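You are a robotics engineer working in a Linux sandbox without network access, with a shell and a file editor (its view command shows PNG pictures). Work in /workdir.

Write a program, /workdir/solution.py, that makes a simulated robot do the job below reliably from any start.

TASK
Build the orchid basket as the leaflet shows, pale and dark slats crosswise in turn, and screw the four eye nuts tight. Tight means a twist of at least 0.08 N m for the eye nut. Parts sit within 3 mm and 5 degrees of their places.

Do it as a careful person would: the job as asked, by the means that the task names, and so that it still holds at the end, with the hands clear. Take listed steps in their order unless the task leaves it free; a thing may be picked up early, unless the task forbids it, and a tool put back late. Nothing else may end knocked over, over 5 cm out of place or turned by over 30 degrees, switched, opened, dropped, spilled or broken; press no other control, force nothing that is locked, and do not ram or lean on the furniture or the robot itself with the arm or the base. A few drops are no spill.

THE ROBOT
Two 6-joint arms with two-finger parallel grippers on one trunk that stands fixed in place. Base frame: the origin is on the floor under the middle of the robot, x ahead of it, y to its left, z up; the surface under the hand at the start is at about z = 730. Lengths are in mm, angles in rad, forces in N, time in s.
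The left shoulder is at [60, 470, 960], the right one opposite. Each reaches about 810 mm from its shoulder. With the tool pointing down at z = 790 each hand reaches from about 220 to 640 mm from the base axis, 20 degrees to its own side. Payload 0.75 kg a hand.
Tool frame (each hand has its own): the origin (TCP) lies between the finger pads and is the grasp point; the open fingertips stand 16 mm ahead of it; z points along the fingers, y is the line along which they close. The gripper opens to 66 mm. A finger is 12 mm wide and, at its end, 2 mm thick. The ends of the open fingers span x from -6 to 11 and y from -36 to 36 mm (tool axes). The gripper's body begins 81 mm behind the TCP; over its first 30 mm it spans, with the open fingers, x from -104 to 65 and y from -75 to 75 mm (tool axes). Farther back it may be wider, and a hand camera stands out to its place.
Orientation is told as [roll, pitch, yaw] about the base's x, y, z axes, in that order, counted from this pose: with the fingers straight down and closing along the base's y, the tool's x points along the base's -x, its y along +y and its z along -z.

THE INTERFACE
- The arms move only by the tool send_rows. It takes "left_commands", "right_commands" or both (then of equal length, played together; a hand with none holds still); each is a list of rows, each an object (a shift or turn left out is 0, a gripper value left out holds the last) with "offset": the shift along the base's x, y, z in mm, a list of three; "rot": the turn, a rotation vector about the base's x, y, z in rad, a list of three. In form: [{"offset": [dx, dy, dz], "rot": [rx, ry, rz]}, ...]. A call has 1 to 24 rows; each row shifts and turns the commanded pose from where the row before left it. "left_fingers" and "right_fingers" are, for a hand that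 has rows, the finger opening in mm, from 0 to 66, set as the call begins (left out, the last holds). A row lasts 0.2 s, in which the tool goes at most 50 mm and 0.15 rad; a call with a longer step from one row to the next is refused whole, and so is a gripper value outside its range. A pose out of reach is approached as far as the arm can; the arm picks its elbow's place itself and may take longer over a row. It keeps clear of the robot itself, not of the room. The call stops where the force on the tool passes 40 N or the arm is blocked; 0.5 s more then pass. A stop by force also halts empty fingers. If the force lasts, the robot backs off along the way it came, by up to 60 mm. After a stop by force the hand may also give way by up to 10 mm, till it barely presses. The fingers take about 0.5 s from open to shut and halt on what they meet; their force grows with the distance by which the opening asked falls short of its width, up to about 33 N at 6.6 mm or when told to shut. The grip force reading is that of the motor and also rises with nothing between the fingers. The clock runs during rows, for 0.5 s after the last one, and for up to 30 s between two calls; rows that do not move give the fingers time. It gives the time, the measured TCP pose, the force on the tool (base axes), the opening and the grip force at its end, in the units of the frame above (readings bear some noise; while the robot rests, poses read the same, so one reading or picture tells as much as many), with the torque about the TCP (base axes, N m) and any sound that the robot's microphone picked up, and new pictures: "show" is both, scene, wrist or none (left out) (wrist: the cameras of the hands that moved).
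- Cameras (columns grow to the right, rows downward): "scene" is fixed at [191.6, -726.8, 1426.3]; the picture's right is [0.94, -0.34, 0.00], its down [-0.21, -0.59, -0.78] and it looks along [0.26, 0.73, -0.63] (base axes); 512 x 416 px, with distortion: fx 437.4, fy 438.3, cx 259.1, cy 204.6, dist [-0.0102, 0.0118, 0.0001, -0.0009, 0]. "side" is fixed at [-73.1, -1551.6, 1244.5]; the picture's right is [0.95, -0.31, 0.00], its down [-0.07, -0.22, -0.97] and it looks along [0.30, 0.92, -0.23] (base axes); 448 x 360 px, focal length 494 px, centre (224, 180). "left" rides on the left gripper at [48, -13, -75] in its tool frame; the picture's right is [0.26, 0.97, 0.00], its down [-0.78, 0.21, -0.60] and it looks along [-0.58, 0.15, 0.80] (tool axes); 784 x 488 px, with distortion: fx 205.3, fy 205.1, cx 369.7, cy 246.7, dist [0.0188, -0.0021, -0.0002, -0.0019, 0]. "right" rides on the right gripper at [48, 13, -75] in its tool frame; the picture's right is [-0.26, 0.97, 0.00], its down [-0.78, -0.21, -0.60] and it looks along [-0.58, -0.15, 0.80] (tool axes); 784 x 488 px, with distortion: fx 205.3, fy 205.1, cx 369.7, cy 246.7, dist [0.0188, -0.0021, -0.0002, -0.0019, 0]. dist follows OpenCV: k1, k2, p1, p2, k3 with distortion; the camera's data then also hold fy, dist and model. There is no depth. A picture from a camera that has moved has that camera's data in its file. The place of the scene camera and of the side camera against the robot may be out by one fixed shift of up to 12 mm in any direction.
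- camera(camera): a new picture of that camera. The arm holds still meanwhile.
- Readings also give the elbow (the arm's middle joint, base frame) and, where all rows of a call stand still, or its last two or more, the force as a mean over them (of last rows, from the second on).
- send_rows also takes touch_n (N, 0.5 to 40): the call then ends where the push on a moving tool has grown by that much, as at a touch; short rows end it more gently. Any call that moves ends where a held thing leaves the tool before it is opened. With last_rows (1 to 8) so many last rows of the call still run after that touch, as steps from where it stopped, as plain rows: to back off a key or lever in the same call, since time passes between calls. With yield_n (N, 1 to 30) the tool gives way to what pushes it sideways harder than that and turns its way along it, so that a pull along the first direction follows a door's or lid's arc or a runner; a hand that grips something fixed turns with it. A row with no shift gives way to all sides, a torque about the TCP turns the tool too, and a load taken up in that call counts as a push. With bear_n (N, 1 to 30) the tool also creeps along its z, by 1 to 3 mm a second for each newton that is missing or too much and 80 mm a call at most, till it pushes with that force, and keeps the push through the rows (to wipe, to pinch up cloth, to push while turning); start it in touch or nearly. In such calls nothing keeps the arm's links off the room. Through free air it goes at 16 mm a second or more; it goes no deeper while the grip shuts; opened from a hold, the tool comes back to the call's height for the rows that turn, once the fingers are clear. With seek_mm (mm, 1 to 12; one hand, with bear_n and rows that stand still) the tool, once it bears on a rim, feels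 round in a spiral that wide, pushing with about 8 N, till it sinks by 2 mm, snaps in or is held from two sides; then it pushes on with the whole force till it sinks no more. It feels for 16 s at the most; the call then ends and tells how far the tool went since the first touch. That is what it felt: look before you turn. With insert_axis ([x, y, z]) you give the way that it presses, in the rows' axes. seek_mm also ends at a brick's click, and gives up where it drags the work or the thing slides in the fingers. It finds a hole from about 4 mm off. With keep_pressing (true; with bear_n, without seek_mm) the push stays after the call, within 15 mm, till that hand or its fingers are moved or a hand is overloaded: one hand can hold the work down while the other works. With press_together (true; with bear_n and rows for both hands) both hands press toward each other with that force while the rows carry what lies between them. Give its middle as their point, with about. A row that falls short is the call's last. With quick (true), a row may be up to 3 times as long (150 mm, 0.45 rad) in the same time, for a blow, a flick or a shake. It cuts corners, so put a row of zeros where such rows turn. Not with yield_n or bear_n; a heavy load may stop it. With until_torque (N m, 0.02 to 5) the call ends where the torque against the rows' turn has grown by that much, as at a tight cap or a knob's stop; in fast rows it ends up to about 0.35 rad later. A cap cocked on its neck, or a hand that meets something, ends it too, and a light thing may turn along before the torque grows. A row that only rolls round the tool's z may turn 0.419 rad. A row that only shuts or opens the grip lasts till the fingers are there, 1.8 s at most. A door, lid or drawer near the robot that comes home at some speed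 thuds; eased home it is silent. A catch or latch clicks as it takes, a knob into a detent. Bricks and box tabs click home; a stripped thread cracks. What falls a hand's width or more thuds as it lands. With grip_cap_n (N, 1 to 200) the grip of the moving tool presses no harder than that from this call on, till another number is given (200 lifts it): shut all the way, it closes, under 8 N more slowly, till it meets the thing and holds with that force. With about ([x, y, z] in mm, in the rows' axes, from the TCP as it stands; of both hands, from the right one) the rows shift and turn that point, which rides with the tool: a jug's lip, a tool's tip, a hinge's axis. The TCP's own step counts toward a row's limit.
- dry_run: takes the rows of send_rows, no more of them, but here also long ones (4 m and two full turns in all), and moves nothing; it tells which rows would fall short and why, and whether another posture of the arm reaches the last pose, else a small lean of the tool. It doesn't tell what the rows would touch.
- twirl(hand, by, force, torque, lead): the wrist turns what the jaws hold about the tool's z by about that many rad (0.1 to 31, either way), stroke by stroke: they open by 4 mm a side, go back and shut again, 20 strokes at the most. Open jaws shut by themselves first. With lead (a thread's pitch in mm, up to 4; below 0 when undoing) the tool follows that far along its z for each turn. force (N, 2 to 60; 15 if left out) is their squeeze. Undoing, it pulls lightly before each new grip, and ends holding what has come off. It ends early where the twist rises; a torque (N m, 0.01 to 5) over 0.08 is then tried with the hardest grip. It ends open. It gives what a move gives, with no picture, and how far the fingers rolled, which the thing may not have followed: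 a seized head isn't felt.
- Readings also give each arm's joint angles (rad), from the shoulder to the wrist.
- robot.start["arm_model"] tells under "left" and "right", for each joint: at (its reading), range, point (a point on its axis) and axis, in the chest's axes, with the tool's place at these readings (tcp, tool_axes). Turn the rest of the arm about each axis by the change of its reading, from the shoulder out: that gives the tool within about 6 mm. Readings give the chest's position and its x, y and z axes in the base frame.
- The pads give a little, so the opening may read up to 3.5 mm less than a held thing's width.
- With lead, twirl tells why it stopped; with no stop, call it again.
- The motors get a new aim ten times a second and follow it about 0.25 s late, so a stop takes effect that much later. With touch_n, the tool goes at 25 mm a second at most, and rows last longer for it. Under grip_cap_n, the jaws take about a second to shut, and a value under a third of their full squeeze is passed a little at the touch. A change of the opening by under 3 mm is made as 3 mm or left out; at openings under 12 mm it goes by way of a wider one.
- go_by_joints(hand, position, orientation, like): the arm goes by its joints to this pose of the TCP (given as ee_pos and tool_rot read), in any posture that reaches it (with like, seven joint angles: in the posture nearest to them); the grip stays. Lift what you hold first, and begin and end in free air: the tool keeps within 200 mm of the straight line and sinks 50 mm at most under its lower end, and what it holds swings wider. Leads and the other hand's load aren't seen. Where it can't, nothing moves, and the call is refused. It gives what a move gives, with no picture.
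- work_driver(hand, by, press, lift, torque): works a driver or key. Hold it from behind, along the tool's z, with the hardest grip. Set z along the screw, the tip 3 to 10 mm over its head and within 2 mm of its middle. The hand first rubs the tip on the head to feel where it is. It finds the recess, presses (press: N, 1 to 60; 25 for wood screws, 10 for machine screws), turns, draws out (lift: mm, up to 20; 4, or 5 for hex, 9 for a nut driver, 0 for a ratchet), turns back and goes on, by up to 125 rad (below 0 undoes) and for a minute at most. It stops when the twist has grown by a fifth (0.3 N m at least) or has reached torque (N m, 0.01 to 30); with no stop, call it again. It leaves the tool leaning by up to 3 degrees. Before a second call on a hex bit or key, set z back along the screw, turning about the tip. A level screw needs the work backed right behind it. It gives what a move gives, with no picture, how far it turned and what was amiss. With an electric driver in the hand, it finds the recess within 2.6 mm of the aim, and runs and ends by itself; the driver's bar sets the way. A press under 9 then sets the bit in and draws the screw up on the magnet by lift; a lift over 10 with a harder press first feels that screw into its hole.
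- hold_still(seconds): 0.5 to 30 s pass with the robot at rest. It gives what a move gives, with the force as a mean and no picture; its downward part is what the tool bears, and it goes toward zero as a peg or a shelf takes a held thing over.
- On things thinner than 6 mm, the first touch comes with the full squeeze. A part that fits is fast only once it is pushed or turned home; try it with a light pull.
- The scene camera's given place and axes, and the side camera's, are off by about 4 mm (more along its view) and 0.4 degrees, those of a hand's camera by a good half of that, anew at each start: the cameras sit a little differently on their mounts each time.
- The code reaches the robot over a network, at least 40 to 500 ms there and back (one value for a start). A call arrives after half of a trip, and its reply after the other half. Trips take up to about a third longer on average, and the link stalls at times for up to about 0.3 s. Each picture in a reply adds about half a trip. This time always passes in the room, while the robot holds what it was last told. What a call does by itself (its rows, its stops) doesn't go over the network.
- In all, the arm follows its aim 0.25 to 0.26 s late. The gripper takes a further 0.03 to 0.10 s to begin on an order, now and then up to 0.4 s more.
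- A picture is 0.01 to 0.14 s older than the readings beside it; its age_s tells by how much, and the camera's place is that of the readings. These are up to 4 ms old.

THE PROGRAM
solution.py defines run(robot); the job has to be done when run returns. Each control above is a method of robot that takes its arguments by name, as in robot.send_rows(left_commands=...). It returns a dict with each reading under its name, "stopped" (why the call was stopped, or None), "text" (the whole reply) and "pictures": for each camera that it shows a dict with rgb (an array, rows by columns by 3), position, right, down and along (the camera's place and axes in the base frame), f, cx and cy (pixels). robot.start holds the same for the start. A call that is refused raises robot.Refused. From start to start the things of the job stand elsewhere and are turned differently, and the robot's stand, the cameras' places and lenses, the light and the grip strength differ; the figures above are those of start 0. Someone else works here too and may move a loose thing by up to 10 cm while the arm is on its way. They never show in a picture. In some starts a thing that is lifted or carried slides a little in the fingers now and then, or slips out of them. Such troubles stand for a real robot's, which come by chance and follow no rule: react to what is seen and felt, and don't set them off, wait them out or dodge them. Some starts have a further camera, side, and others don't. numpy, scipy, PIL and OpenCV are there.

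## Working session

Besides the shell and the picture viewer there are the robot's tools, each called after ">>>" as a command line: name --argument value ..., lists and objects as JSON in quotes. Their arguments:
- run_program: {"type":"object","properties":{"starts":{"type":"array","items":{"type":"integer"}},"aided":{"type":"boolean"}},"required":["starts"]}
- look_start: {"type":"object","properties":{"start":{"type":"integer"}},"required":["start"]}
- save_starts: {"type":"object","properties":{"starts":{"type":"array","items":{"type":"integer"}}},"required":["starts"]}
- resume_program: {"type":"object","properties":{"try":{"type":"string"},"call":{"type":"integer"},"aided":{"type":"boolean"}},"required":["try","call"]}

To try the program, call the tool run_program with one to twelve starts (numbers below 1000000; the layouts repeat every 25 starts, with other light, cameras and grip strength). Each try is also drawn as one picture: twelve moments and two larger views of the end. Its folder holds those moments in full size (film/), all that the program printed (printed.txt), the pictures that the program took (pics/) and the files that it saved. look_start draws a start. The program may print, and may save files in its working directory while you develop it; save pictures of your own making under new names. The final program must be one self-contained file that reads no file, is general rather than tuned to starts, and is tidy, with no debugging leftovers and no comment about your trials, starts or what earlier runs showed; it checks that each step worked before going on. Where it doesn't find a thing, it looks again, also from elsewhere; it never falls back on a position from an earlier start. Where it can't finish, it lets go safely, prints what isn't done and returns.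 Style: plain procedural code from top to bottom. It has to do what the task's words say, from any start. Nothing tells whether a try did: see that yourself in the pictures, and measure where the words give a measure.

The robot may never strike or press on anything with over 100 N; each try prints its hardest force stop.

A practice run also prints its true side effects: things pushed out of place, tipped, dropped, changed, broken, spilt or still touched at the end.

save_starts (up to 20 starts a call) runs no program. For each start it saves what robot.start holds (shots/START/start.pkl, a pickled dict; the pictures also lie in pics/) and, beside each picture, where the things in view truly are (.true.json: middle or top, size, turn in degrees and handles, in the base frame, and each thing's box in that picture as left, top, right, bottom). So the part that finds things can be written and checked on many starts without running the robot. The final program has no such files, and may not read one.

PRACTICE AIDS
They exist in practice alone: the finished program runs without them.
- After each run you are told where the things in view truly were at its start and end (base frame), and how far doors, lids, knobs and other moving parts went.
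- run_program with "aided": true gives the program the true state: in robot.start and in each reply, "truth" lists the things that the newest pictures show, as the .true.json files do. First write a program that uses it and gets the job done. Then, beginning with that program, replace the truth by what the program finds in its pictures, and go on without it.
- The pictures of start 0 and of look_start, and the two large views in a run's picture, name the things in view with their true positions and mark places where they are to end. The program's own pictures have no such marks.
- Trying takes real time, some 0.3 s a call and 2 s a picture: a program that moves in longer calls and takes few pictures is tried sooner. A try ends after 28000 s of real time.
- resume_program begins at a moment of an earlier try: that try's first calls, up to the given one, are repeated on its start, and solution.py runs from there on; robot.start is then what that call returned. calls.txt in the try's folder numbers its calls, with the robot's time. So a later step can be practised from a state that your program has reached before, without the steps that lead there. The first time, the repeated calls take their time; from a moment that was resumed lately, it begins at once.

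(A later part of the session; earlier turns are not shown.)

```bash
cd /workdir; cat src/p2_cal.py src/p3_see.py | head -420
```

```text
# ---------------------------------------------------------------- pictures

FINGER_SECTIONS = ((16, -3, 9, 2), (-42, -12, 23, 30), (-54, -12, 26, 33), (-76, -12, 22, 29))


def make_view(hand, picture, joints):
    image = cv2.GaussianBlur(picture['rgb'].astype(np.float32), (0, 0), 0.6)
    log = np.log(cv2.GaussianBlur(image, (0, 0), 0.6) + 4)
    red, yellow = log[..., 0] - log[..., 1], log[..., 1] - log[..., 2]
    bluish = (red[:200] < -0.06) & (yellow[:200] < 0.13) & (image[:200, :, 1] > 75)
    if bluish.sum() > 15000:
        W.cast[hand] = np.median(red[:200][bluish]) + 0.15, np.median(yellow[:200][bluish]) + 0.05
    red, yellow = red - W.cast[hand][0], yellow - W.cast[hand][1]
    u, _, vt = np.linalg.svd(np.array([picture['right'], picture['down'], picture['along']], float).T)
    told = shift(*picture['position'])
    told[:3, :3] = u @ vt
    view = SimpleNamespace(
        hand=hand, image=image, red=red, yellow=yellow, told=told, joints=joints,
        K=np.array([[picture['f'], 0, picture['cx']], [0, picture.get('fy', picture['f']), picture['cy']], [0, 0, 1]]),
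        dist=np.array(picture.get('dist', np.zeros(5)), float))
    view.pose = camera_pose(view, W.errors[hand])
    view.free = 1. - finger_mask(view)
    return view


def finger_mask(view):
    """The black pixels where the fingers should be."""
    mask, half = np.zeros(view.red.shape, np.uint8), W.reply[view.hand + '_grip_width'] / 2
    for side in (-1, 1):
        points = [[x, side * (half + y), z] for z, *across, thickness in FINGER_SECTIONS for x in across for y in (0, thickness)]
        cv2.fillConvexPoly(mask, cv2.convexHull(project(view, apply(tool(view.hand), points)).astype(np.int32)), 1)
    black = (view.image.max(2) < 120) & (np.abs(view.red) < 0.09) & (np.abs(view.yellow) < 0.14)
    black = cv2.morphologyEx(black.astype(np.uint8), cv2.MORPH_OPEN, np.ones((5, 5), np.uint8))
    return cv2.dilate(black * cv2.dilate(mask, np.ones((13, 13), np.uint8)), np.ones((9, 9), np.uint8)).astype(np.float32)


def camera_pose(view, errors):
    return correction(view.hand, view.joints, errors) @ view.told @ shift(*errors[9:12]) @ rot(*errors[12:15])


def project(view, points):
    p = apply(inv(view.pose), points)
    depth = np.maximum(p[..., 2], 1e-3)
    x, y = p[..., 0] / depth, p[..., 1] / depth
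    k1, k2, p1, p2, k3 = view.dist
    r = np.minimum(x * x + y * y, 7)
    gain = 1 + r * (k1 + r * (k2 + r * k3))
    u = view.K[0, 0] * (x * gain + 2 * p1 * x * y + p2 * (r + 2 * x * x)) + view.K[0, 2]
    v = view.K[1, 1] * (y * gain + p1 * (r + 2 * y * y) + 2 * p2 * x * y) + view.K[1, 2]
    return np.clip(np.stack([u, v], -1), -9e3, 9e3)


def sample(image, pixels):
    """The image's values at these pixels, zero outside it."""
    count = pixels.size // 2
    flat = np.resize(pixels.astype(np.float32), (count // 256 + 1, 256, 2))
    values = cv2.remap(image, flat, None, cv2.INTER_LINEAR).reshape((-1,) + image.shape[2:])
    return values[:count].reshape(pixels.shape[:-1] + image.shape[2:])


MAP_CORNER, MAP_SIZE = np.array([120., -560]), (620, 1240)


def map_points(z, cell=1.):
    x, y = np.meshgrid(np.arange(0, MAP_SIZE[0], cell), np.arange(0, MAP_SIZE[1], cell), indexing='ij')
    return np.stack([x + MAP_CORNER[0], y + MAP_CORNER[1], np.full(x.shape, z)], -1)


def slant(view, points):
    """Tangent of the angle between the plumb line and the camera's ray to each point."""
    ray = points - view.pose[:3, 3]
    return norm(ray[..., :2]) / -ray[..., 2]


def is_mat(view):
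    return ((view.red < -0.07) & (view.red + view.yellow < -0.1) & (view.yellow > -0.22)).astype(np.float32)


# ---------------------------------------------------------------- calibration

def mat_texture(view, cell, margin):
    """The mat as seen from above, and where it is bare for this margin around."""
    points = map_points(MAT_Z, cell)
    pixels = project(view, points)
    seen = (sample(view.free, pixels) > 0.99) & (slant(view, points) < 1.3)
    if margin:
        bare = cv2.morphologyEx(sample(is_mat(view), pixels), cv2.MORPH_CLOSE, np.ones((3, 3), np.uint8)) > 0.5
        seen &= cv2.erode(bare.astype(np.uint8), np.ones((margin, margin), np.uint8)) > 0
    grey = np.log(sample(view.image, pixels).sum(2) + 10)
    weight = seen.astype(np.float32)
    fine, coarse = (cv2.GaussianBlur(grey * weight, (0, 0), s) / (cv2.GaussianBlur(weight, (0, 0), s) + 1e-4)
                    for s in (1., 7.))
    return (fine - coarse) * weight, weight


def match_textures(first, second, half, reach):
    """Pairs of map cells that show the same patch."""
    (a, seen_a), (b, seen_b) = first, second
    both = cv2.blur(seen_a * seen_b, (2 * half + 1,) * 2)
    wide, pairs = half + reach, []
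    for i in range(wide, a.shape[0] - wide, half):
        for j in range(wide, a.shape[1] - wide, half):
            if both[i, j] < 0.85:
                continue
            score = cv2.matchTemplate(b[i - wide:i + wide + 1, j - wide:j + wide + 1],
                                      a[i - half:i + half + 1, j - half:j + half + 1], cv2.TM_CCORR_NORMED)
            _, best, _, (n, m) = cv2.minMaxLoc(score)
            if best > 0.55 and 0 < m < 2 * reach and 0 < n < 2 * reach:
                peak = [0.5 * (s[0] - s[2]) / (s[0] - 2 * s[1] + s[2] - 1e-9)
                        for s in (score[m - 1:m + 2, n], score[m, n - 1:n + 2])]
                pairs.append([[i, j], [i + m - reach + peak[0], j + n - reach + peak[1]]])
    return np.array(pairs, float).reshape(-1, 2, 2)


def calibrate(views):
    """Fits both arms' errors so that all views show the mat in the same place; gives the misfit."""
    spread = np.tile([0.012] * 3 + [0.05] * 3 + [5.] * 3 + [2.5] * 3 + [0.005] * 3, 2)
    for cell, half, reach, margin, mixed in ((2, 14, 22, 0, False), (2, 10, 8, 3, False), (2, 12, 14, 3, True),
                                             (1, 14, 4, 9, True)):
        textures = [mat_texture(view, cell, margin) for view in views]
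        owners, rays = [], []
        for i, first in enumerate(views):
            for j, second in enumerate(views[:i]):
                if mixed or first.hand == second.hand:
                    pairs = match_textures(textures[i], textures[j], half, reach)
                    points = np.dstack([pairs * cell + MAP_CORNER, np.full((len(pairs), 2), MAT_Z)])
                    rays.append(np.stack([apply(inv(first.pose), points[:, 0]), apply(inv(second.pose), points[:, 1])], 1))
                    owners += [(i, j)] * len(pairs)
        if len(owners) < 60:
            return np.inf
        rays, owners = np.concatenate(rays), np.array(owners)

        def misfit(x, scale):
            errors = dict(zip(HANDS, (x * spread).reshape(2, -1)))
            poses = np.array([camera_pose(view, errors[view.hand]) for view in views])[owners]
            ways, eyes = np.einsum('nkij,nkj->nki', poses[..., :3, :3], rays), poses[..., :3, 3]
            spots = eyes[..., :2] + ways[..., :2] * (MAT_Z - eyes[..., 2:]) / ways[..., 2:]
            gaps = (spots[:, 0] - spots[:, 1]).ravel() / scale
            return np.r_[np.sign(gaps) * np.sqrt(np.log1p(gaps ** 2)), x]

        x = np.concatenate([W.errors[hand] for hand in HANDS]) / spread
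        for scale in (cell * reach / 4, cell * reach / 10):
            x = least_squares(misfit, x, args=(scale,), max_nfev=15).x
        W.errors = dict(zip(HANDS, (x * spread).reshape(2, -1)))
        for view in views:
            view.pose = camera_pose(view, W.errors[view.hand])
        left = np.median(np.abs(misfit(x, 1.)[:-30]))
        print('cal', len(rays), left)  #D
    return left


# ---------------------------------------------------------------- the parts

MAT = np.array([167., 428])
SLAT = np.array([90., 8, 7])
HOLE, HOLE_RADIUS, PIN_TOP, ROD_TOP = 72., 3., 22., 119.
TIE = np.array([6., 64, 3])
COLLAR_RADIUS, COLLAR_HEIGHT, RING_CENTRE, RING_RADIUS, RING_WIRE = 8.1, 10., 21., 10.5, 2.9
NUT_DROOP = np.arctan2(COLLAR_RADIUS - RING_WIRE, RING_CENTRE + RING_RADIUS - COLLAR_HEIGHT)


def block(kind, pose, half=SLAT, holes=True):
    return SimpleNamespace(kind=kind, pose=pose, half=half, holes=holes)


def moved(T, blocks):
    return [block(b.kind, T @ b.pose, b.half, b.holes) for b in blocks]


BASE = ([block('dark', shift(0, y, 7), holes=False) for y in (-HOLE, HOLE)]
        + [block('dark', shift(x, 0, TIE[2]), TIE, False) for x in (-48, 48)])
LAYERS = [[block('pale', lying(x, 0, 21, np.pi / 2)) for x in (-24, 24)]] + [
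    [block('dark', shift(0, side, 21 + 14 * n)) if n % 2 else block('pale', lying(side, 0, 21 + 14 * n, np.pi / 2))
     for side in (-HOLE, HOLE)] for n in range(7)]
SEATS = sum(LAYERS, [])
RODS = np.array([[x, y, 0] for x in (-HOLE, HOLE) for y in (-HOLE, HOLE)])


def nut_beads():
    """The eye nut as balls (x, y, z, radius): origin under its collar, ring in the x-z plane."""
    a = np.linspace(0, 2 * np.pi, 40, endpoint=False)
    c, s, one = np.cos(a), np.sin(a), np.ones(40)
    ring = np.c_[RING_RADIUS * c, 0 * c, RING_CENTRE + RING_RADIUS * s, RING_WIRE * one]
    rims = [np.c_[(COLLAR_RADIUS - 1.5) * c, (COLLAR_RADIUS - 1.5) * s, z * one, 1.5 * one]
            for z in (1.5, COLLAR_HEIGHT - 1.5)]
    core = np.c_[(COLLAR_RADIUS - 4.5) * c, (COLLAR_RADIUS - 4.5) * s, COLLAR_HEIGHT / 2 * one, 4.5 * one][::3]
    return np.concatenate([ring, core] + rims)


def nut_lying(x, y, yaw):
    """The collar's open end is at x, y; the ring lies toward yaw."""
    return (lying(x, y, MAT_Z + COLLAR_RADIUS * np.cos(NUT_DROOP) + COLLAR_HEIGHT * np.sin(NUT_DROOP), yaw)
            @ rot(y=np.pi / 2 + NUT_DROOP) @ rot(z=np.pi / 2))


def standing(nut_pose):
    return nut_pose[2, 2] > 0.9


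def on_side(slat_pose):
    return abs(slat_pose[2, 1]) > abs(slat_pose[2, 2])


def resting(thing):
    """The pose in which the thing would rest on the bare mat where it is."""
    T = thing.pose
    if thing.kind == 'nut':
        return T
    quarters = round(np.arctan2(T[2, 1], T[2, 2]) / (np.pi / 2))
    height = 0 if thing.kind == 'base' else SLAT[2 - quarters % 2]
    return lying(T[0, 3], T[1, 3], MAT_Z + height, yaw_of(T)) @ rot(x=quarters * np.pi / 2)


def is_propped(thing):
    """Tells whether a thing lies on others."""
    ends = [[x, y, 0] for x in (-SLAT[0], SLAT[0]) for y in ((-HOLE, HOLE) if thing.kind == 'base' else (0,))]
    return (apply(thing.pose, ends) - apply(resting(thing), ends))[:, 2].max() > 5


def base_thing():
    return SimpleNamespace(kind='base', pose=W.base)


def basket():
    return moved(W.base, BASE + W.built)


def loose_slats(but=None):
    return [block(t.kind, t.pose) for t in W.things if t.kind != 'nut' and t is not but]


# ---------------------------------------------------------------- fitting parts to pictures

def share_of(view, kind):
    """How far each pixel has the colour of this kind of thing, from 0 to 1."""
    def ramp(value, low, high):
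        return np.clip((value - low) / (high - low), 0, 1)

    dark = ramp(view.red - 0.75 * view.yellow, 0.02, 0.1) * ramp(view.red, 0.05, 0.13)
    brass = ramp(view.yellow - 1.6 * view.red, 0.15, 0.27) * ramp(view.yellow, 0.12, 0.42) * ramp(view.image[..., 2], 165, 135)
    pale = ramp(view.yellow, 0.13, 0.21) * (1 - dark) * (1 - brass)
    return {'dark': dark, 'nut': brass, 'pale': pale}[kind]


def cast_rays(eye, ways, blocks):
    """For each ray the kind of the first block that it meets, and after how many times its length."""
    nearest, kinds = np.full(len(ways), np.inf), np.full(len(ways), 'none')
    for b in blocks:
        start, local = apply(inv(b.pose), eye), ways @ b.pose[:3, :3] + 1e-12
        one, other = (-b.half - start) / local, (b.half - start) / local
        enter, leave = np.minimum(one, other).max(1), np.maximum(one, other).min(1)
        hit = (enter < leave) & (enter > 0) & (enter < nearest)
        nearest[hit], kinds[hit] = enter[hit], b.kind
    return kinds, nearest


def outline(b, eye):
    """Points on the block's edges as seen from the eye: where, the edge's way, a way into the block, and the sort.

    Sort 0 is the outline, 1 the rim of a hole, 2 the crease between the top and a side."""
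    seen_from, found = apply(inv(b.pose), eye), []
    upward = np.abs(b.pose[2, :3]).argmax()
    for axis in range(3):
        i, j = (axis + 1) % 3, (axis + 2) % 3
        along = np.linspace(2.5 - b.half[axis], b.half[axis] - 2.5, max(2, int(b.half[axis] / 2.5)) + 2 * (axis == 1))
        for si, sj in ((-1, -1), (-1, 1), (1, -1), (1, 1)):
            faces = int(si * seen_from[i] > b.half[i]) + int(sj * seen_from[j] > b.half[j])
            rows = np.zeros((len(along), 10))
            rows[:, [i, j, 3 + axis, 6 + i, 6 + j]] = si * b.half[i], sj * b.half[j], 1, -si, -sj
            rows[:, axis] = along
            if faces == 1:
                found.append(rows)
            elif faces == 2 and axis != upward:
                other = i + j - upward
                rows[:, [6 + upward, 9]] = 0, 2
                if (abs(seen_from[other]) - b.half[other]) > 0.25 * abs(seen_from[upward]):
                    found.append(rows)
    if b.holes:
        a = np.arange(16) * np.pi / 8
        out, face = np.c_[np.cos(a), np.sin(a), 0 * a], np.sign(seen_from[2]) * b.half[2]
        found += [np.c_[out * HOLE_RADIUS + [x, 0, face], -out[:, 1], out[:, 0], 0 * a, out, 1 + 0 * a] for x in (-HOLE, HOLE)]
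    rows = np.concatenate(found)
    return apply(b.pose, rows[:, :3]), rows[:, 3:6] @ b.pose[:3, :3].T, rows[:, 6:9] @ b.pose[:3, :3].T, rows[:, 9]


def visible_edges(view, blocks, others):
    """Edge points of the blocks that the picture should show, each with the colour mix that drops across it."""
    eye = view.pose[:3, 3]
    outlines = [outline(b, eye) for b in blocks]
    points, along, inward, sort = (np.concatenate(x) for x in zip(*outlines))
    kinds = np.concatenate([[b.kind] * len(o[0]) for b, o in zip(blocks, outlines)])
    pixels, ray = project(view, points), points - eye
    out = np.cross(along, ray)
    out *= (-np.sign((out * inward).sum(1)) / (norm(out) + 1e-9))[:, None]
    out /= (norm(project(view, points + 0.1 * out) - pixels) * 10 + 1e-9)[:, None]
    height, width = view.free.shape
    good = ((sample(view.free, pixels) > 0.99) & (norm(ray) < 430) & (ray @ view.pose[:3, 2] > 15)
            & (np.abs(pixels - [width / 2, height / 2]) < [width / 2 - 5, height / 2 - 5]).all(1))
    points, along, sort, kinds, ray, out = (x[good] for x in (points, along, sort, kinds, ray, out))
    scene = blocks + others
    good = cast_rays(eye, ray, scene)[1] > 1 - 1 / norm(ray)
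    inner, near, far = (cast_rays(eye, ray + step * out, scene)[0] for step in (-2.5, 0.5, 2.5))
    good &= (inner == kinds) & (near == far) & ((near == kinds) == (sort > 0)) | (sort == 1)
    mixes = np.array([[1, 0, -0.8], [1, 0, 0], [0, -0.5, -0.5], [0, 1, 0]])
    mix = mixes[np.select([sort == 1, sort == 2, kinds == 'dark', near == 'dark'], [0, 1, 2, 3], 0)]
    return SimpleNamespace(points=points[good], along=along[good], out=out[good], mix=mix[good],
                           hole=sort[good] == 1, crease=sort[good] == 2)


def seek_edges(view, edges, motion, reach):
    """Looks across each outline point, moved so, for the real edge; gives it, the way out, and whether it is there."""
    points = apply(motion, edges.points)
    pixels = project(view, points)
    along = project(view, points + 0.2 * edges.along) - pixels
    along /= norm(along)[:, None] + 1e-9
    out = np.c_[-along[:, 1], along[:, 0]]
    out *= np.sign(((project(view, points + edges.out) - pixels) * out).sum(1))[:, None]
    steps = np.arange(-reach - 2, reach + 2.1, 0.5)
    line = pixels[:, None] + steps[:, None] * out[:, None]
    sideways = (along * ~edges.hole[:, None])[:, None]
    profile = (sum(sample(view.image, line + k * sideways) for k in (-1.5, 0, 1.5)) / 3 * edges.mix[:, None]).sum(2)
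    drop, steps = profile[:, :-4] - profile[:, 4:], steps[2:-2]
    peak = (drop[:, 1:-1] >= drop[:, :-2]) & (drop[:, 1:-1] >= drop[:, 2:])
    k = (drop[:, 1:-1] * peak * np.exp(-0.8 * (steps[1:-1] / reach) ** 2)).argmax(1) + 1
    before, top, after = (drop[np.arange(len(k)), k + d] for d in (-1, 0, 1))
    offset = steps[k] + np.clip(0.25 * (before - after) / np.minimum(before - 2 * top + after, -1e-6), -0.5, 0.5)
    found = pixels + out * offset[:, None]
    there = (top > 7) & (top >= before) & (top >= after) & (sample(view.free, found + 2 * out) > 0.5)
    return found, out, there, offset


def nudged(T, x, axes, centre=(0, 0, 0)):
    """T shifted by x[:3] and turned about this point of it by x[3:], both along these axes."""
    frame = axes.copy()
    frame[:3, 3] = apply(T, centre)
    return frame @ shift(*x[:3]) @ rot(*x[3:]) @ inv(frame) @ T


ON_MAT = np.array([20, 20, 0.1, 0.001, 0.001, 0.2])
ASLANT = np.array([20, 20, 15, 0.03, 0.2, 0.2])
ANYHOW = np.array([20, 20, 15, 0.2, 0.2, 0.2])
NEAR, FAR = (8, 5, 3, 2, 2), (16, 12, 8, 5, 3, 2, 2)


def fit_blocks(views, T, blocks, others, spread=ON_MAT, reaches=NEAR, axes=np.eye(4)):
    """Moves the blocks as one from pose T onto the pictures' edges, as far as they are free along these axes.

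    Gives the pose and the shares of the outline and of the holes' rims that are met."""
    x = np.zeros(6)
    for step, reach in enumerate(reaches):
        now = nudged(T, x * spread, axes)
        if step in (0, len(reaches) - 2):
            drawn, all_edges = now, [(view, visible_edges(view, moved(now, blocks), others)) for view in views]
        data, hits, holes = [], [], []
        for view, edges in all_edges:
            if len(edges.points):
                found, out, there, offset = seek_edges(view, edges, now @ inv(drawn), reach)
                hits += list((there & (np.abs(offset) < 1))[~edges.crease])
                holes += list((there & (np.abs(offset) < 1.3))[edges.hole])
                there &= ~(edges.hole | edges.crease) | (reach <= 5)
                data.append((view, apply(inv(drawn), edges.points[there]), found[there], out[there]))
        if sum(len(d[1]) for d in data) < 12:
            return T, 0., 0.
        scale = max(0.5, reach / 4)

        def misfit(x):
            pose = nudged(T, x * spread, axes)
            gaps = np.concatenate([((project(view, apply(pose, points)) - found) * out).sum(1)
                                   for view, points, found, out in data]) / scale
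            return np.r_[np.sign(gaps) * np.sqrt(np.log1p(gaps ** 2)), x]

        x = least_squares(misfit, x, max_nfev=8).x
    return nudged(T, x * spread, axes), np.mean(hits), np.mean(holes or 0)


def fit_basket_around(views, T, pivot, others, spread):
    """The best fit of the basket from poses around T, shifted and turned about the pivot."""
    guesses = [shift(*pivot) @ lying(x, y, 0, turn) @ shift(*-pivot) @ T
               for x, y, turn in product((0, -14, 14), (0, -14, 14), (0, -0.12, 0.12))]
    return max((fit_blocks(views, guess, BASE + W.built, others, spread) for guess in guesses), key=lambda fit: fit[1])


def fit_slat_near(view, guesses, kind, others, spread, axes=np.eye(4)):
    """The best fit of a slat from these poses, by its outline and its holes."""
    fits = []
    for guess in guesses:
        fits.append(fit_blocks([view], guess, [block(kind, shift())], others, spread, NEAR, axes))
        if min(fits[-1][1:]) > 0.7:
            break
    print('  fits', np.array([f[1:] for f in fits]).ravel())  #D
    return max(fits, key=lambda fit: fit[1] + fit[2])


def nut_patch(view, T, others, size=30):
    """The rays around a nut at T that nothing hides, and how much brass each shows."""
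    eye, centre = view.pose[:3, 3], apply(T, [0, 0, 20])
    ahead = (centre - eye) / norm(centre - eye)
    across = np.cross(ahead, view.pose[:3, 1])
    across /= norm(across)
    a, b = (g.reshape(-1, 1) for g in np.meshgrid(*[np.arange(-size, size + 0.1, size / 30)] * 2))
    points = (centre + a * across + b * np.cross(ahead, across))[np.hypot(a, b)[:, 0] <= size]
    pixels, ways = project(view, points), points - eye
    clear = (sample(view.free, pixels) > 0.99) & (cast_rays(eye, ways, others)[1] > 1) & (ahead @ view.pose[:3, 2] > 0.2)
    return eye, (ways / norm(ways)[:, None])[clear], sample(share_of(view, 'nut'), pixels)[clear]


def nut_cover(T, eye, ways, blur):
    """How far a nut at T covers each ray."""
    beads = nut_beads()
    centres = apply(T, beads[:, :3]) - eye
    gap = (np.sqrt(np.maximum((centres ** 2).sum(1) - (ways @ centres.T) ** 2, 0)) - beads[:, 3]).min(1)
    return 0.5 - 0.5 * np.tanh(gap / blur)


def fit_nut(patches, T, spread, blurs=(2., 0.7), axes=np.eye(4)):
    """Moves a nut from pose T onto the brass, as far as it is free along these axes; gives the pose and their overlap."""
    brass = np.concatenate([patch[2] for patch in patches])
    if brass.sum() < 30:
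```

```bash
cd /workdir; cat src/p2_cal.py src/p3_see.py | tail -n +421; cat src/p0_debug.py
```

```text
        return T, 0.

    def pose(x):
        return nudged(T, x * spread, axes, (0, 0, 18))

    def cover(x, blur):
        return np.concatenate([nut_cover(pose(x), eye, ways, blur) for eye, ways, _ in patches])

    x = np.zeros(6)
    for blur in blurs:
        x = least_squares(lambda x: np.r_[cover(x, blur) - brass, x], x, max_nfev=8).x
    drawn = cover(x, blurs[-1])
    return pose(x), np.minimum(drawn, brass).sum() / np.maximum(drawn, brass).sum()


NUT_ON_MAT = np.array([10, 10, 0.3, 0.01, 0.01, 1.])


def find_nut(views, x, y, others):
    """The pose of a nut that lies or stands near x, y, and how well it fits."""
    spot = np.array([x, y, MAT_Z + 8])
    patches = [nut_patch(view, shift(x, y, MAT_Z - 8), others, 36) for view in sorted(views, key=lambda v: norm(v.pose[:3, 3] - spot))]
    patches = [patch for patch in patches if len(patch[1]) > 1400][:3]
    if not patches:
        return shift(*spot), 0.
    rough = [(eye, ways[::5], brass[::5]) for eye, ways, brass in patches]
    yaws = np.arange(6) * np.pi / 3
    guesses = [nut_lying(x - 19 * np.cos(a), y - 19 * np.sin(a), a) for a in yaws] + [lying(x, y, MAT_Z, a) for a in yaws[:3]]
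    best = max((fit_nut(rough, T, NUT_ON_MAT, (3., 1.)) for T in guesses), key=lambda fit: fit[1])
    return fit_nut(patches, best[0], NUT_ON_MAT, (0.7,))


def find_nut_on(views, rod):
    """The pose of a nut on this rod, and how well it fits."""
    T = W.base @ shift(*RODS[rod][:2], ROD_TOP - 4.5)
    patches = [patch for patch in (nut_patch(view, T, [], 24) for view in nearest_views(views, T, 3)) if len(patch[1]) > 1000]
    if not patches:
        return T, 0.
    spread = np.array([1, 1, 4, 0.02, 0.02, 1])
    rough = [(eye, ways[::4], brass[::4]) for eye, ways, brass in patches]
    best = max((fit_nut(rough, T @ rot(z=yaw), spread, (3., 1.)) for yaw in np.arange(4) * np.pi / 4), key=lambda fit: fit[1])
    return fit_nut(patches, T @ rot(z=yaw_of(inv(T) @ best[0])), spread)


# ---------------------------------------------------------------- finding parts

def top_view(views, kind, top, bottom, hidden_by=()):
    """A map, in cells of 2 mm, of where this colour fills the heights from bottom to top."""
    total, weights = 0, 0.01
    upper, lower = map_points(top, 2), map_points(bottom, 2)
    for view in views:
        share, high, low = share_of(view, kind), project(view, upper), project(view, lower)
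        weight = (sample(view.free, high) * sample(view.free, low) > 0.99) * np.exp(-2 * slant(view, upper) ** 2)
        seen = weight > 0.02
        weight[seen] *= cast_rays(view.pose[:3, 3], upper[seen] - view.pose[:3, 3], hidden_by)[1] > 1
        total, weights = total + np.minimum(sample(share, high), sample(share, low)) * weight * seen, weights + weight * seen
    return (total / weights).astype(np.float32)


def matches(chart, blocks, least):
    """Places (x, y, yaw) where the map shows these blocks' footprint, best first."""
    cells = np.moveaxis(np.mgrid[-130:131:2, -130:131:2, :1][..., 0], 0, -1)
    best, turned = np.zeros(chart.shape), np.zeros(chart.shape)
    for yaw in np.arange(90) * np.pi / 90:
        gap = np.min([(np.abs(apply(inv(rot(z=yaw) @ b.pose), cells))[..., :2] - b.half[:2]).max(-1) for b in blocks], 0)
        inside, around = gap < -1, (gap > 1.5) & (gap < 6)
        score = cv2.filter2D(chart, -1, (inside / inside.sum() - around / around.sum()).astype(np.float32))
        turned[score > best] = yaw
        best = np.maximum(best, score)
    peaks = np.argwhere((best > least) & (best == cv2.dilate(best, np.ones((7, 7)))))
    return [(*(2 * p + MAP_CORNER), turned[tuple(p)]) for p in sorted(peaks, key=lambda p: -best[tuple(p)])]


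def nearest_views(views, T, count=5):
    def worth(view):
        points = apply(T, [[-80, 0, 0], [0, 0, 0], [80, 0, 0]])
        return (sample(view.free, project(view, points)) / norm(points - view.pose[:3, 3]) ** 2).sum()
    return sorted(views, key=worth)[-count:]


def overlaps(T, blocks):
    """Tells whether most of a slat at T lies within these blocks."""
    points = apply(T, np.outer(np.linspace(-85, 85, 18), [1, 0, 0]))
    inside = sum((np.abs(apply(inv(b.pose), points)) < b.half + 3).all(1) for b in blocks)
    return np.mean(inside > 0) > 0.15


def find_basket(views):
    """Sets W.base from the topmost whole layer's footprint, or from where the basket was."""
    level = BASE + W.built[:len(W.built) // 2 * 2]
    top = max(b.pose[2, 3] for b in level)
    level = BASE if top < 10 else [b for b in level if b.pose[2, 3] == top]
    chart = top_view(views, level[0].kind, MAT_Z + top + 6, MAT_Z + top - 5)
    former = 0 if W.base is None else yaw_of(W.base)
    guesses = [lying(x, y, MAT_Z, former + wrap(yaw - former, np.pi)) for x, y, yaw in matches(chart, level, 0.1)[:6]]
    if W.base is not None:
        guesses.append(resting(base_thing()))
    met = 0
    for spread in (ON_MAT, ANYHOW)[:1 if W.built else 2]:
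        if guesses and met < 0.8:
            T = max((fit_blocks(nearest_views(views, T), T, BASE + W.built, [], spread, FAR) for T in guesses), key=lambda fit: fit[1])[0]
            T, met, _ = fit_basket_around(nearest_views(views, T), T, T[:3, 3], [], spread)
            print('basket', T[:3, 3], T[2, :3], met)  #D
    if met < 0.7 - 0.01 * len(W.built):
        raise Trouble('the base is not to be seen')
    W.base = T
    if not is_propped(base_thing()):
        W.base = resting(base_thing())


def find_slat(views, kind, T):
    """A slat that lies about so, flat or on its side, on the mat or on other things, with a score for its fit."""
    views, others, found = nearest_views(views, T), basket() + loose_slats(), []
    slat, axes = [block(kind, shift())], rot(z=yaw_of(T))
    for guess, spread, reaches in ((lying(*T[:2, 3], MAT_Z + SLAT[2], yaw_of(T)), ON_MAT, NEAR[1:]), (T, ASLANT, FAR[1:])):
        pose, met, holes = fit_blocks(views, guess, slat, others, spread, reaches, axes)
        if holes < 0.25:
            (pose, met, _), holes = fit_blocks(views, shift(z=1) @ pose @ rot(x=np.pi / 2), slat, others, spread, NEAR[1:], axes), 0.45
        found.append(SimpleNamespace(kind=kind, pose=pose, score=met + holes - 0.15 * len(found)))
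        if met + holes > 1.6:
            break
    slat = max(found, key=lambda thing: thing.score)
    print(kind, slat.pose[:3, 3], round(yaw_of(slat.pose), 2), slat.pose[2, :3], np.array([t.score for t in found]))  #D
    if not is_propped(slat):
        slat.pose = resting(slat)
    return slat


def stray_slat(views, kind):
    """A rough pose for a slat of this kind, from the colour that no known part accounts for."""
    known = [block(b.kind, b.pose, b.half + 2) for b in basket() + loose_slats()]
    points = np.stack([map_points(MAT_Z + z, 5) for z in range(8, 135, 6)], 2)
    colours = [sample(share_of(view, kind) * view.free, project(view, points)) > 0.5 for view in views]
    chosen = (sum(colours) > 1) & (np.abs(apply(inv(W.mat), points))[..., :2] < MAT + 30).all(-1)
    points, votes = points[chosen], 0
    for view, coloured in zip(views, colours):
        eye, seen = view.pose[:3, 3], sample(view.free, project(view, points)) > 0.99
        kinds, depth = cast_rays(eye, points - eye, known)
        votes = votes + (seen & (depth > 1) & (slant(view, points) < 1.5)) * np.where(coloured[chosen], kinds != kind, -2)
    points = points[votes > 1]
    if len(points) < 20:
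        return None
    pairs = points[np.random.default_rng(0).integers(len(points), size=(400, 2))]
    near = [norm(np.cross(points - a, b - a)) < 10 * norm(b - a) for a, b in pairs if 40 < norm(b - a) < 190]
    points = points[max(near, key=np.sum, default=slice(None))]
    way = np.linalg.svd(points - points.mean(0), full_matrices=False)[2][0]
    middle = points.mean(0) + way * np.percentile((points - points.mean(0)) @ way, [2, 98]).mean()
    return lying(*middle, np.arctan2(way[1], way[0])) @ rot(y=-np.arcsin(way[2]))


def find_things(views):
    """Sets W.things to the loose slats and nuts in these views."""
    W.things, built = [], basket()

    def admit(slat):
        rivals = [t for t in W.things if overlaps(slat.pose, [block(t.kind, t.pose)])]
        if slat.score > max([1] + [t.score for t in rivals]) and not overlaps(slat.pose, built):
            W.things = [t for t in W.things if not any(t is rival for rival in rivals)] + [slat]

    for kind in ('pale', 'dark'):
        chart = top_view(views, kind, MAT_Z + 13, MAT_Z + 2, built[4:])
        for x, y, yaw in matches(chart, [block(kind, shift())], 0.35):
            if not overlaps(lying(x, y, MAT_Z + SLAT[2], yaw), built + loose_slats()):
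                admit(find_slat(views, kind, lying(x, y, MAT_Z + 2 * SLAT[2], yaw)))
    for kind in ('pale', 'dark'):
        wanted = sum(seat.kind == kind for seat in SEATS[len(W.built):])
        for _ in range(wanted - sum(t.kind == kind and t.score > 1.1 for t in W.things)):
            T = stray_slat(views, kind)
            print('stray', T if T is None else np.r_[T[:3, 3], T[:3, 0]])  #D
            if T is not None:
                admit(find_slat(views, kind, T))
        surplus = sorted((t for t in W.things if t.kind == kind), key=lambda t: -t.score)[wanted:]
        W.things = [t for t in W.things if not any(t is other for other in surplus)]
    chart = cv2.GaussianBlur(top_view(views, 'nut', MAT_Z + 8, MAT_Z + 8, built[4:]), (0, 0), 6)
    for peak in np.argwhere((chart > 0.12) & (chart == cv2.dilate(chart, np.ones((15, 15))))):
        T, met = find_nut(views, *(2 * peak + MAP_CORNER), built + loose_slats())
        print('nut', T[:3, 3], T[:3, 2], round(met, 2), chart[tuple(peak)])  #D
        if met > 0.4 and all(norm(t.pose[:3, 3] - T[:3, 3]) > 8 for t in W.things):
            W.things.append(SimpleNamespace(kind='nut', pose=T))


def find_mat(views):
    """Sets W.mat to the pose at which the mat's outline takes in the most of its colour."""
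    points, total, weights = map_points(MAT_Z, 2), 0, 0.01
    for view in views:
        pixels = project(view, points)
        weight = (sample(view.free, pixels) > 0.99) * np.exp(-2 * slant(view, points) ** 2)
        total, weights = total + sample(is_mat(view), pixels) * weight, weights + weight
    cells, middles, best = points[total / weights > 0.5], np.arange(-200, 700), 0
    for yaw in np.arange(-0.2, 0.2, 0.004):
        turned, middle = apply(rot(z=-yaw), cells)[:, :2], []
        for row, half in zip(np.sort(turned, 0).T, MAT):
            counts = np.searchsorted(row, middles + half) - np.searchsorted(row, middles - half)
            middle.append(middles[counts.argmax()])
        count = (np.abs(turned - middle) < MAT).all(1).sum()
        if count > best:
            best, W.mat = count, rot(z=yaw) @ shift(*middle, MAT_Z)
    if best < 15000:
        raise Trouble('the mat is not to be seen')
import pickle as _pk, time as _time, builtins as _bi
_log = []


def print(*a, **k):
    if not hasattr(W, 'robot'):
        return None if getattr(W, 'quiet', 0) else _bi.print(*a, **k)
    if not _log:
        _log.append(open('log.txt', 'w'))
    _bi.print(*a, file=_log[0], flush=True)
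    if isinstance(a[0], str) and a[0].startswith(('Not done', 'Done')):
        _bi.print(*a)


def keep(hand, tag=''):
    W.shots += 1
    picture = dict(W.reply['pictures'][hand])
    picture['rgb'] = cv2.imencode('.png', np.ascontiguousarray(picture['rgb']))[1]
    _pk.dump(dict(h=hand, pic=picture, st={k: v for k, v in W.reply.items() if k not in ('pictures', 'text')},
                  errors=W.errors, call=W.calls, state={k: v for k, v in vars(W).items() if k not in ('robot', 'reply', 'errors', 'quiet', 'cloud')}), open('v%03d.pkl' % W.shots, 'wb'))
    print('[v%03d call %d t=%.0f cpu=%.0f]' % (W.shots, W.calls, W.reply['time_s'], _time.process_time()))


def F(h):
    return np.array(W.reply[h + '_force']), np.array(W.reply[h + '_torque']), W.reply[h + '_grip_width'], W.reply[h + '_finger_force']


def rel(A, B):
    D = inv(B) @ A
    return np.r_[D[:3, 3], turn_of(D) * 1000]
```

```bash
cd /workdir; cat src/p4_plan.py
```

```text
# ---------------------------------------------------------------- keeping clear

BODY = np.array([[-29., -79, -129, 29, 79, -77], [-108, -26, -154, -16, 26, -81], [16, -32, -104, 71, 32, -64],
                 [-45, -45, -250, 45, 45, -125]])
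FINGER = np.array([[-3., 0, 10, 9, 4.6, 16], [-4, 0, 4, 11, 6.2, 10], [-8, 0, -20, 20, 12.7, 4], [-12, 0, -81, 22, 29, -20]])
EXTENT = {'pale': np.r_[-SLAT, SLAT], 'dark': np.r_[-SLAT, SLAT], 'base': np.array([-90., -80, 0, 90, 80, 14]),
          'nut': np.array([-13.4, -8.1, 0, 13.4, 8.1, 34.4])}
ROBOT_EDGE = np.array([[165, y, z, 12] for y in range(-600, 601, 20) for z in (770, 805, 842)]
                      + [[120, side * y, z, 45] for side in (-1, 1) for y in (420, 470, 520) for z in (890, 940)], float)
SLAT_BEADS = np.array([[x, 0, 1, 8] for x in np.linspace(-84, 84, 29)])
MARKS = {'pale': SLAT_BEADS[::2, :3], 'dark': SLAT_BEADS[::2, :3], 'nut': [[0, 0, 3], [-8, 0, 21], [8, 0, 21], [0, 0, 29]]}
ROD_BEADS = np.array([[x, y, z, 2.5] for x, y, _ in RODS for z in np.arange(ROD_TOP - 2.5, 14, -8)])


def placed(T, beads):
    return np.c_[apply(T, beads[:, :3]), beads[:, 3]]


def beads_of(thing):
    if thing.kind == 'base':
        return basket_beads(thing.pose, W.built)
    return placed(thing.pose, nut_beads()[::3] if thing.kind == 'nut' else SLAT_BEADS)


def basket_beads(pose, built):
    nuts = [placed(shift(*RODS[n][:2], ROD_TOP), np.array([[0., 0, z, 14] for z in (5, 21)])) for n in W.turns]
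    return placed(pose, np.concatenate([ROD_BEADS] + nuts + [placed(b.pose, SLAT_BEADS) for b in BASE[:2] + built]))


def obstacles(*but):
    """Everything that a hand must miss, as balls (x, y, z, radius)."""
    parts = [t for t in W.things if not any(t is other for other in but)]
    if not any(other.kind == 'base' for other in but):
        parts.append(base_thing())
    return np.concatenate([beads_of(t) for t in parts] + [ROBOT_EDGE])


def corners(T, boxes):
    picks = np.array([[i, j, k] for i in (0, 3) for j in (1, 4) for k in (2, 5)])
    return apply(T, boxes[:, picks].reshape(-1, 3))


def overhang(thing):
    """How far a thing lies under the edge of the robot's stand."""
    return max(0, 186 - corners(thing.pose, EXTENT[thing.kind][None])[:, 0].min())


def gap_to(T, boxes, beads):
    points = apply(inv(T), beads[:, :3])[:, None]
    outside = np.maximum(np.maximum(boxes[:, :3] - points, points - boxes[:, 3:]), 0)
    return (np.sqrt((outside ** 2).sum(2).min(1)) - beads[:, 3]).min(initial=99)


def is_covered(thing):
    """Tells whether another part rests on this one."""
    return any(gap_to(shift(z=12) @ thing.pose, EXTENT[thing.kind][None], beads_of(t)) < -3
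               for t in W.things + [base_thing()] if is_propped(t) and t.pose[2, 3] > thing.pose[2, 3] - 6 * (t.kind == 'base'))


def is_clear(hand, T, width, beads, spare=0.):
    """Tells whether the hand can stand at T: in reach, off the mat, off these balls and within the workplace."""
    if not reachable(hand, T, spare):
        return False
    x, y, z = apply(inv(W.mat), corners(T, BODY)).T
    if z.min() < 2 or (x - 0.35 * z).max() > MAT[0] + 40 or np.maximum(y, -y - z).max() > MAT[1] + 125:
        return False
    finger = FINGER + np.array([0, 1, 0, 0, 1, 0]) * width / 2
    boxes = np.concatenate([BODY, finger, finger[:, [0, 4, 2, 3, 1, 5]] * [1, -1, 1, 1, -1, 1]])
    return gap_to(T, boxes, beads[norm(beads[:, :3] - T[:3, 3] + 80 * T[:3, 2]) < 210]) > 1.5 + spare / 2


def can_work(hand, T, width, beads, spare=0.):
    """Tells whether the hand can come straight down to T."""
    return all(is_clear(hand, shift(z=z) @ T, width, beads, spare) for z in (0, 18, 45))


def raised(hand, T, z, upright=False):
    """The pose lifted to this height and drawn toward the shoulder as far as need be."""
    T = shift(z=max(0, z - T[2, 3])) @ T
    if upright:
        T[:3, :3] = Rotation.align_vectors([[0, 0, -1]], [T[:3, 2]])[0].as_matrix() @ T[:3, :3]
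    inward = (SHOULDER[hand] - T[:3, 3]) * [1, 1, 0]
    steps = [shift(*inward / norm(inward) * step) @ T for step in range(0, 200, 10)]
    return next((step for step in steps if reachable(hand, step)), T)


def way_to(hand, start, end, width, beads, load=None):
    """Poses that lead from start to end over all obstacles, as low as can be; load is a kind and its pose in the tool."""
    def passable(T, margin):
        gaps = np.array([T[:3, 3] - start[:3, 3], T[:3, 3] - end[:3, 3]])
        if norm(gaps).min() < 6:
            return True
        wider = beads + [0, 0, 0, min(margin, 0.4 * norm(gaps[:, :2]).min())]
        if not is_clear(hand, T, width, wider, -2):
            return False
        return not load or (corners(T @ load[1], EXTENT[load[0]][None])[:, 2].min() > MAT_Z + 8
                            and gap_to(T @ load[1], EXTENT[load[0]][None], wider) > min(4, snug - 2))

    snug = load and min(gap_to(shift(z=z) @ T @ load[1], EXTENT[load[0]][None], beads) for T in (start, end) for z in (0, 30, 60))
    heights = [max(start[2, 3], end[2, 3])] + [z for z in (850, 905, 935, 965) if z > max(start[2, 3], end[2, 3])]
    for margin, detour, z, upright in product((12, 6, 1), (False, True), heights, (False, True)):
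        poses = [raised(hand, T, z, flag) for T, flag in ((start, False), (start, upright), (end, upright), (end, False))]
        if detour:
            poses[2:2] = [raised(hand, shift(x=max(0, 370 - T[0, 3])) @ T, z) for T in poses[1:3]]
        poses = [T for T, before in zip(poses + [end], [start] + poses) if not np.allclose(T, before)]
        if all(passable(T, margin) for a, b in zip([start] + poses, poses) for T in between(hand, a, b, 14)):
            return poses or [end]
    return None


# ---------------------------------------------------------------- choosing grasps and places

SLAT_GRIP = shift(-27, 0, 11) @ DOWN
COLLAR_GRIP = shift(z=18) @ DOWN
TURN_UP = ((-0.68, 0.93), (0.78, -0.8))
TIP_OVER = 0.92


def pinch(thing, point, yaw, lean, roll, size, width, lowest):
    """A grasp with the pads on this point of the thing and the lowest fingertip at this height.

    Its tool is where the hand comes to, its hold where the hand is once the pads have squared the thing."""
    T = rot(z=yaw) @ rot(x=roll) @ rot(y=-lean) @ DOWN
    pose = resting(thing)
    pad, point = np.array([3 + 3 * np.sin(lean), 0, 16]), apply(pose, point)
    tips = apply(T, [[x, y, 16] - pad for x in (-3, 9) for y in (-width / 2, width / 2)])
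    pad[2] -= (point[2] + tips[:, 2].min() - lowest) / -T[2, 2]
    T[:3, 3] = point - T[:3, :3] @ pad
    square = shift(*point) @ rot(z=yaw) @ rot(x=-roll) @ rot(z=-yaw) @ shift(*-point) @ T
    return SimpleNamespace(tool=inv(pose) @ T, hold=inv(pose) @ square, size=size, width=width, lean=lean)


def grip_at(G, size, width):
    return SimpleNamespace(tool=G, hold=G, size=size, width=width, lean=0.)


def needs_turning(thing):
    """Tells whether a nut is yet to be stood up, or a slat to be tipped off its side."""
    return not standing(thing.pose) if thing.kind == 'nut' else on_side(thing.pose)


def working_grasps(thing):
    """The grasps with which a thing can be fitted, or be turned the right way up."""
    flips = (0, np.pi)
    if thing.kind == 'nut' and needs_turning(thing):
        yaw = np.arctan2(thing.pose[1, 2], thing.pose[0, 2])
        return [pinch(thing, [0, 0, RING_CENTRE], yaw + turn + np.pi * (lean > 0), lean, 0, 26.8, 40, MAT_Z - 0.5)
                for turn in (0, -0.1, 0.1) for lean, _ in TURN_UP]
    if thing.kind == 'nut':
        return [grip_at(rot(z=flip + np.pi / 10) @ COLLAR_GRIP, 2 * COLLAR_RADIUS, 32) for flip in flips]
    if needs_turning(thing):
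        return [pinch(thing, [-24 * np.cos(flip), 0, 0], yaw_of(thing.pose) + flip, 0, 0, 14, 26, MAT_Z + 9) for flip in flips]
    return [grip_at(rot(z=flip) @ shift(x=along) @ SLAT_GRIP, 16, width) for width in (30, 24) for along in (0, -8, 6) for flip in flips]


def carrying_grasps(thing):
    """All grasps by which a thing can be moved, the plainest first."""
    T, leans, flips = resting(thing), (0, -0.3, 0.3, -0.55, 0.55, -0.68, 0.78), (0, np.pi)
    if thing.kind == 'base':
        ways = [(abs(lean) + abs(turn), (rod + [0, 0, ROD_TOP - 16], yaw_of(T) + np.arctan2(rod[0], -rod[1]) + turn + flip, lean, 0, 5, 24,
                                        MAT_Z + ROD_TOP - 30)) for rod in RODS for turn in (0, -0.8, 0.8, 1.57) for lean in leans[:3] for flip in flips]
    elif thing.kind != 'nut':
        size = 2 * SLAT[2 if on_side(T) else 1]
        ways = [(abs(lean) + 2 * abs(roll) + abs(x) / 150 - width / 60, ([x, 0, 0], yaw_of(T) + flip, lean, roll, size, width, MAT_Z + 2 - 6 * abs(roll)))
                for x in (0, -27, 27, -55, 55) for lean in leans for roll in (0, -0.15, 0.15, -0.3, 0.3, -0.48, 0.48) for flip in flips for width in (30, 23)]
    elif standing(T):
        ways = [(abs(lean) + turn, ([0, 0, RING_CENTRE], yaw_of(T) + turn + flip, lean, 0, size, size + 16, MAT_Z + 12))
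                for turn, size in ((0, 5.8), (np.pi / 2, 26.8)) for lean in leans for flip in flips]
    else:
        yaw = np.arctan2(T[1, 2], T[0, 2])
        ways = [(abs(lean) + abs(turn) / 3 - room / 40, ([0, 0, along], yaw + turn + flip, lean, 0, size, size + room, MAT_Z - 0.5))
                for turn, along, size in [(np.pi / 2, 16.5, 34.4)] + [(turn, 21, 26.8) for turn in (0, -0.3, 0.3, -0.6, 0.6)]
                for lean in leans for flip in flips for room in (14, 8)]
    return [pinch(thing, *way) for _, way in sorted(ways, key=lambda way: way[0])]


def usable(hand, pose, grasps, beads, spare=0.):
    return (grasp for grasp in grasps if can_work(hand, pose @ grasp.tool, grasp.width, beads, spare))


def room_from(site, kind, spots):
    """By how much a thing, given by spots along it, keeps off the room that the basket needs at this site."""
    spots = apply(inv(site), spots)[..., :2]
    return np.minimum(np.abs(spots).max(-1).min(-1) - SLAT[0] - (24 if kind == 'nut' else 14), np.abs(spots.mean(-2)).max(-1) - 145)


def free_places(thing, beads, yaws):
    """Poses on the mat, with room around them and off the building site, the nearest first."""
    x, y, yaw = (a.ravel() for a in np.meshgrid(np.arange(10 - MAT[0], MAT[0], 12), np.arange(10 - MAT[1], MAT[1], 12), yaws))
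    own = np.r_[apply(inv(W.mat), thing.pose[:3, 3])[:2], yaws[0]] + np.outer(np.arange(-80, 81, 4), [np.cos(yaws[0]), np.sin(yaws[0]), 0])
    x, y, yaw = np.c_[np.array([x, y, yaw]), own.T]
    tilt = rot(z=-yaws[0]) @ inv(W.mat) @ resting(thing)
    tilt[:2, 3] = 0
    marks = apply(tilt, MARKS[thing.kind])
    c, s = np.cos(yaw)[:, None], np.sin(yaw)[:, None]
    spots = np.stack([x[:, None] + c * marks[:, 0] - s * marks[:, 1], y[:, None] + s * marks[:, 0] + c * marks[:, 1]], -1)
    borne = spots if thing.kind == 'nut' else spots[:, 5:-5]
    good = (np.abs(borne) < MAT - (22 if thing.kind == 'nut' else 5)).all((1, 2))
    spots = apply(W.mat, np.dstack([spots, np.zeros(spots.shape[:2])]))
    good &= (room_from(W.site, thing.kind, spots) > 8) & (room_from(W.base, thing.kind, spots) > 8)
    room = np.zeros(len(good))
    room[good] = cKDTree(beads[:, :2]).query(spots[good][..., :2])[0].min(1)
    merit = 15 * np.minimum(room, 34)
    if thing.kind == 'nut':
        merit += 3 * np.minimum(np.minimum(room_from(W.site, 'nut', spots) + 24, (MAT - np.abs(np.c_[x, y])).min(1)), 90)
    order = np.argsort(norm(spots.mean(1) - thing.pose[:3, 3]) + 20 * np.abs(wrap(yaw - yaws[0])) - merit)
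    return [W.mat @ lying(x[n], y[n], 0, yaw[n]) @ tilt for n in order if room[n] > 23]


def heading(thing):
    way = thing.pose[:, 2] if thing.kind == 'nut' and not standing(thing.pose) else thing.pose[:, 0]
    return np.arctan2(way[1], way[0]) - yaw_of(W.mat)


def plan_move(thing, goals=('work', 'hand', 'any')):
    """A hand, a grasp and a new place: at best one from which the left hand can use the thing."""
    beads = obstacles(thing)
    rest = [t for t in W.things if thing.kind == 'nut' and t.kind != 'nut']
    later = np.concatenate([obstacles(thing, *rest, base_thing()), basket_beads(W.site, SEATS)])
    grasps = carrying_grasps(thing)
    holds = [(hand, grasp) for hand in HANDS if not is_covered(thing) for grasp in islice(usable(hand, thing.pose, grasps, beads), 10)]
    places = free_places(thing, beads, np.r_[heading(thing), np.arange(8) * np.pi / 4]) if holds else []
    for goal in goals:
        takers, next_grasps = {'work': (HANDS[:1], working_grasps(thing)[:2]), 'hand': (HANDS, grasps[:2]), 'any': (HANDS, grasps[:40])}[goal]
        for place in places:
            fitting = [(hand, grasp) for hand, grasp in holds if reachable(hand, place @ grasp.hold, 2)]
            if fitting and any(next(usable(hand, place, next_grasps, later, 5), None) for hand in takers):
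                for hand, grasp in fitting:
                    if can_work(hand, place @ grasp.hold, grasp.width, beads, 2):
                        print('plan', goal, thing.kind, thing.pose[:2, 3], place[:2, 3])  #D
                        return hand, grasp, place
    return None


def plan_standing(nut, grasp):
    """Where the left hand, leaning the other way, can set a nut that it holds so on its collar."""
    held, lean = inv(grasp.tool), dict(TURN_UP)[grasp.lean]
    beads, upright = obstacles(nut), SimpleNamespace(kind='nut', pose=shift(*nut.pose[:2, 3], MAT_Z))
    balls = placed(hand_pose(0, 0, 0, 0, lean) @ held, nut_beads())
    foot, drop = (hand_pose(0, 0, 0, 0, lean) @ held)[:2, 3], (balls[:, 2] - balls[:, 3]).min()
    for place in free_places(upright, beads, np.arange(12) * np.pi / 6):
        T = place @ hand_pose(*-foot, -drop, 0, lean)
        stood = place @ rot(z=np.pi / 2)
        if (reachable('left', T, 12) and can_work('left', T, 44, beads, 3)
                and next(usable('left', stood, working_grasps(upright), beads, 6), None)):
            return T, stood
    return None


def plan_tipping(slat, grasp):
    """Where the left hand, rolled over, can set a slat that it holds so on one edge, for it to fall on its face."""
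    beads = obstacles(slat)
    for place, side in product(free_places(slat, beads, np.r_[heading(slat), np.arange(8) * np.pi / 4]), (1, -1)):
        flat = SimpleNamespace(kind=slat.kind, pose=lying(*place[:2, 3], MAT_Z + SLAT[2], yaw_of(place)))
        T = shift(z=SLAT[1] * (np.cos(TIP_OVER) - 1) + SLAT[2] * np.sin(TIP_OVER) - 1) @ place @ rot(x=side * TIP_OVER) @ grasp.hold
        if (reachable('left', T, 12) and can_work('left', T, grasp.width, beads, 4) and is_clear('left', T @ shift(z=-25), grasp.width, beads, 4)
                and next(usable('left', flat.pose, working_grasps(flat)[:2], beads, 6), None)):
            return T, flat.pose
    return None


def in_the_way(site):
    """The loose things that must go before the basket can stand at this site."""
    return [t for t in W.things if room_from(site, t.kind, apply(t.pose, MARKS[t.kind])) < 0]


def is_workable(site, spare=0.):
    rods = apply(site, RODS)
    distances = norm(rods[:, :2] - SHOULDER['left'][:2])
    return (distances.max() < 560 - 3 * spare and distances.min() > 200 + 3 * spare and rods[:, 0].min() > 205 + spare
            and site[1, 3] > 130 + 5 * spare
            and (np.abs(apply(inv(W.mat), rods)[:, :2]) < MAT + 3 - spare).all())


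def plan_any(things):
    """One of these things, and a plan to move it."""
    for goals in (['work'], ['hand', 'any']):
        for thing in things:
            plan = plan_move(thing, goals)
            if plan:
                return thing, plan
    return None


def plan_base_move():
    """The base as a thing, and a plan to carry it by one of its rods to the site."""
    base = base_thing()
    beads = obstacles(base)
    places = sorted((W.site @ rot(z=n * np.pi / 2) for n in range(4)), key=lambda T: norm(turn_of(inv(W.base) @ T)))
    return next(((base, ('left', grasp, place)) for grasp in usable('left', base.pose, carrying_grasps(base), beads, 2)
                 for place in places if can_work('left', place @ grasp.tool, grasp.width, beads, 4)), None)


def can_clear_site():
    """Tries the clearing of the site out in thought."""
    real, W.things = W.things, [SimpleNamespace(kind=t.kind, pose=t.pose) for t in W.things]
    for _ in in_the_way(W.site):
        move = plan_any(in_the_way(W.site))
        if not move:
            break
        move[0].pose = move[1][2]
    cleared = not in_the_way(W.site) and plan_base_move()
    W.things = real
    return cleared


def choose_site():
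    """Sets W.site to a place within the left hand's reach for which few things must be moved."""
    def cost(site):
        return (len(in_the_way(site)) + abs(norm(site[:2, 3] - SHOULDER['left'][:2]) - 380) / 150
                + site[0, 3] / 30 + max(0, 270 - site[1, 3]) / 50)

    sites = [W.mat @ shift(x, y) for x in np.arange(82 - MAT[0], MAT[0], 10) for y in np.arange(0, MAT[1], 11)]
    sites = sorted((site for site in sites if is_workable(site, 6)), key=cost)
    while sites:
        W.site = sites[0]
        print('site', W.site[:2, 3], len(in_the_way(W.site)))  #D
        if can_clear_site():
            return
        sites = [site for site in sites if norm(site[:2, 3] - W.site[:2, 3]) > 20]
    raise Trouble('the mat has no room for the basket')
```

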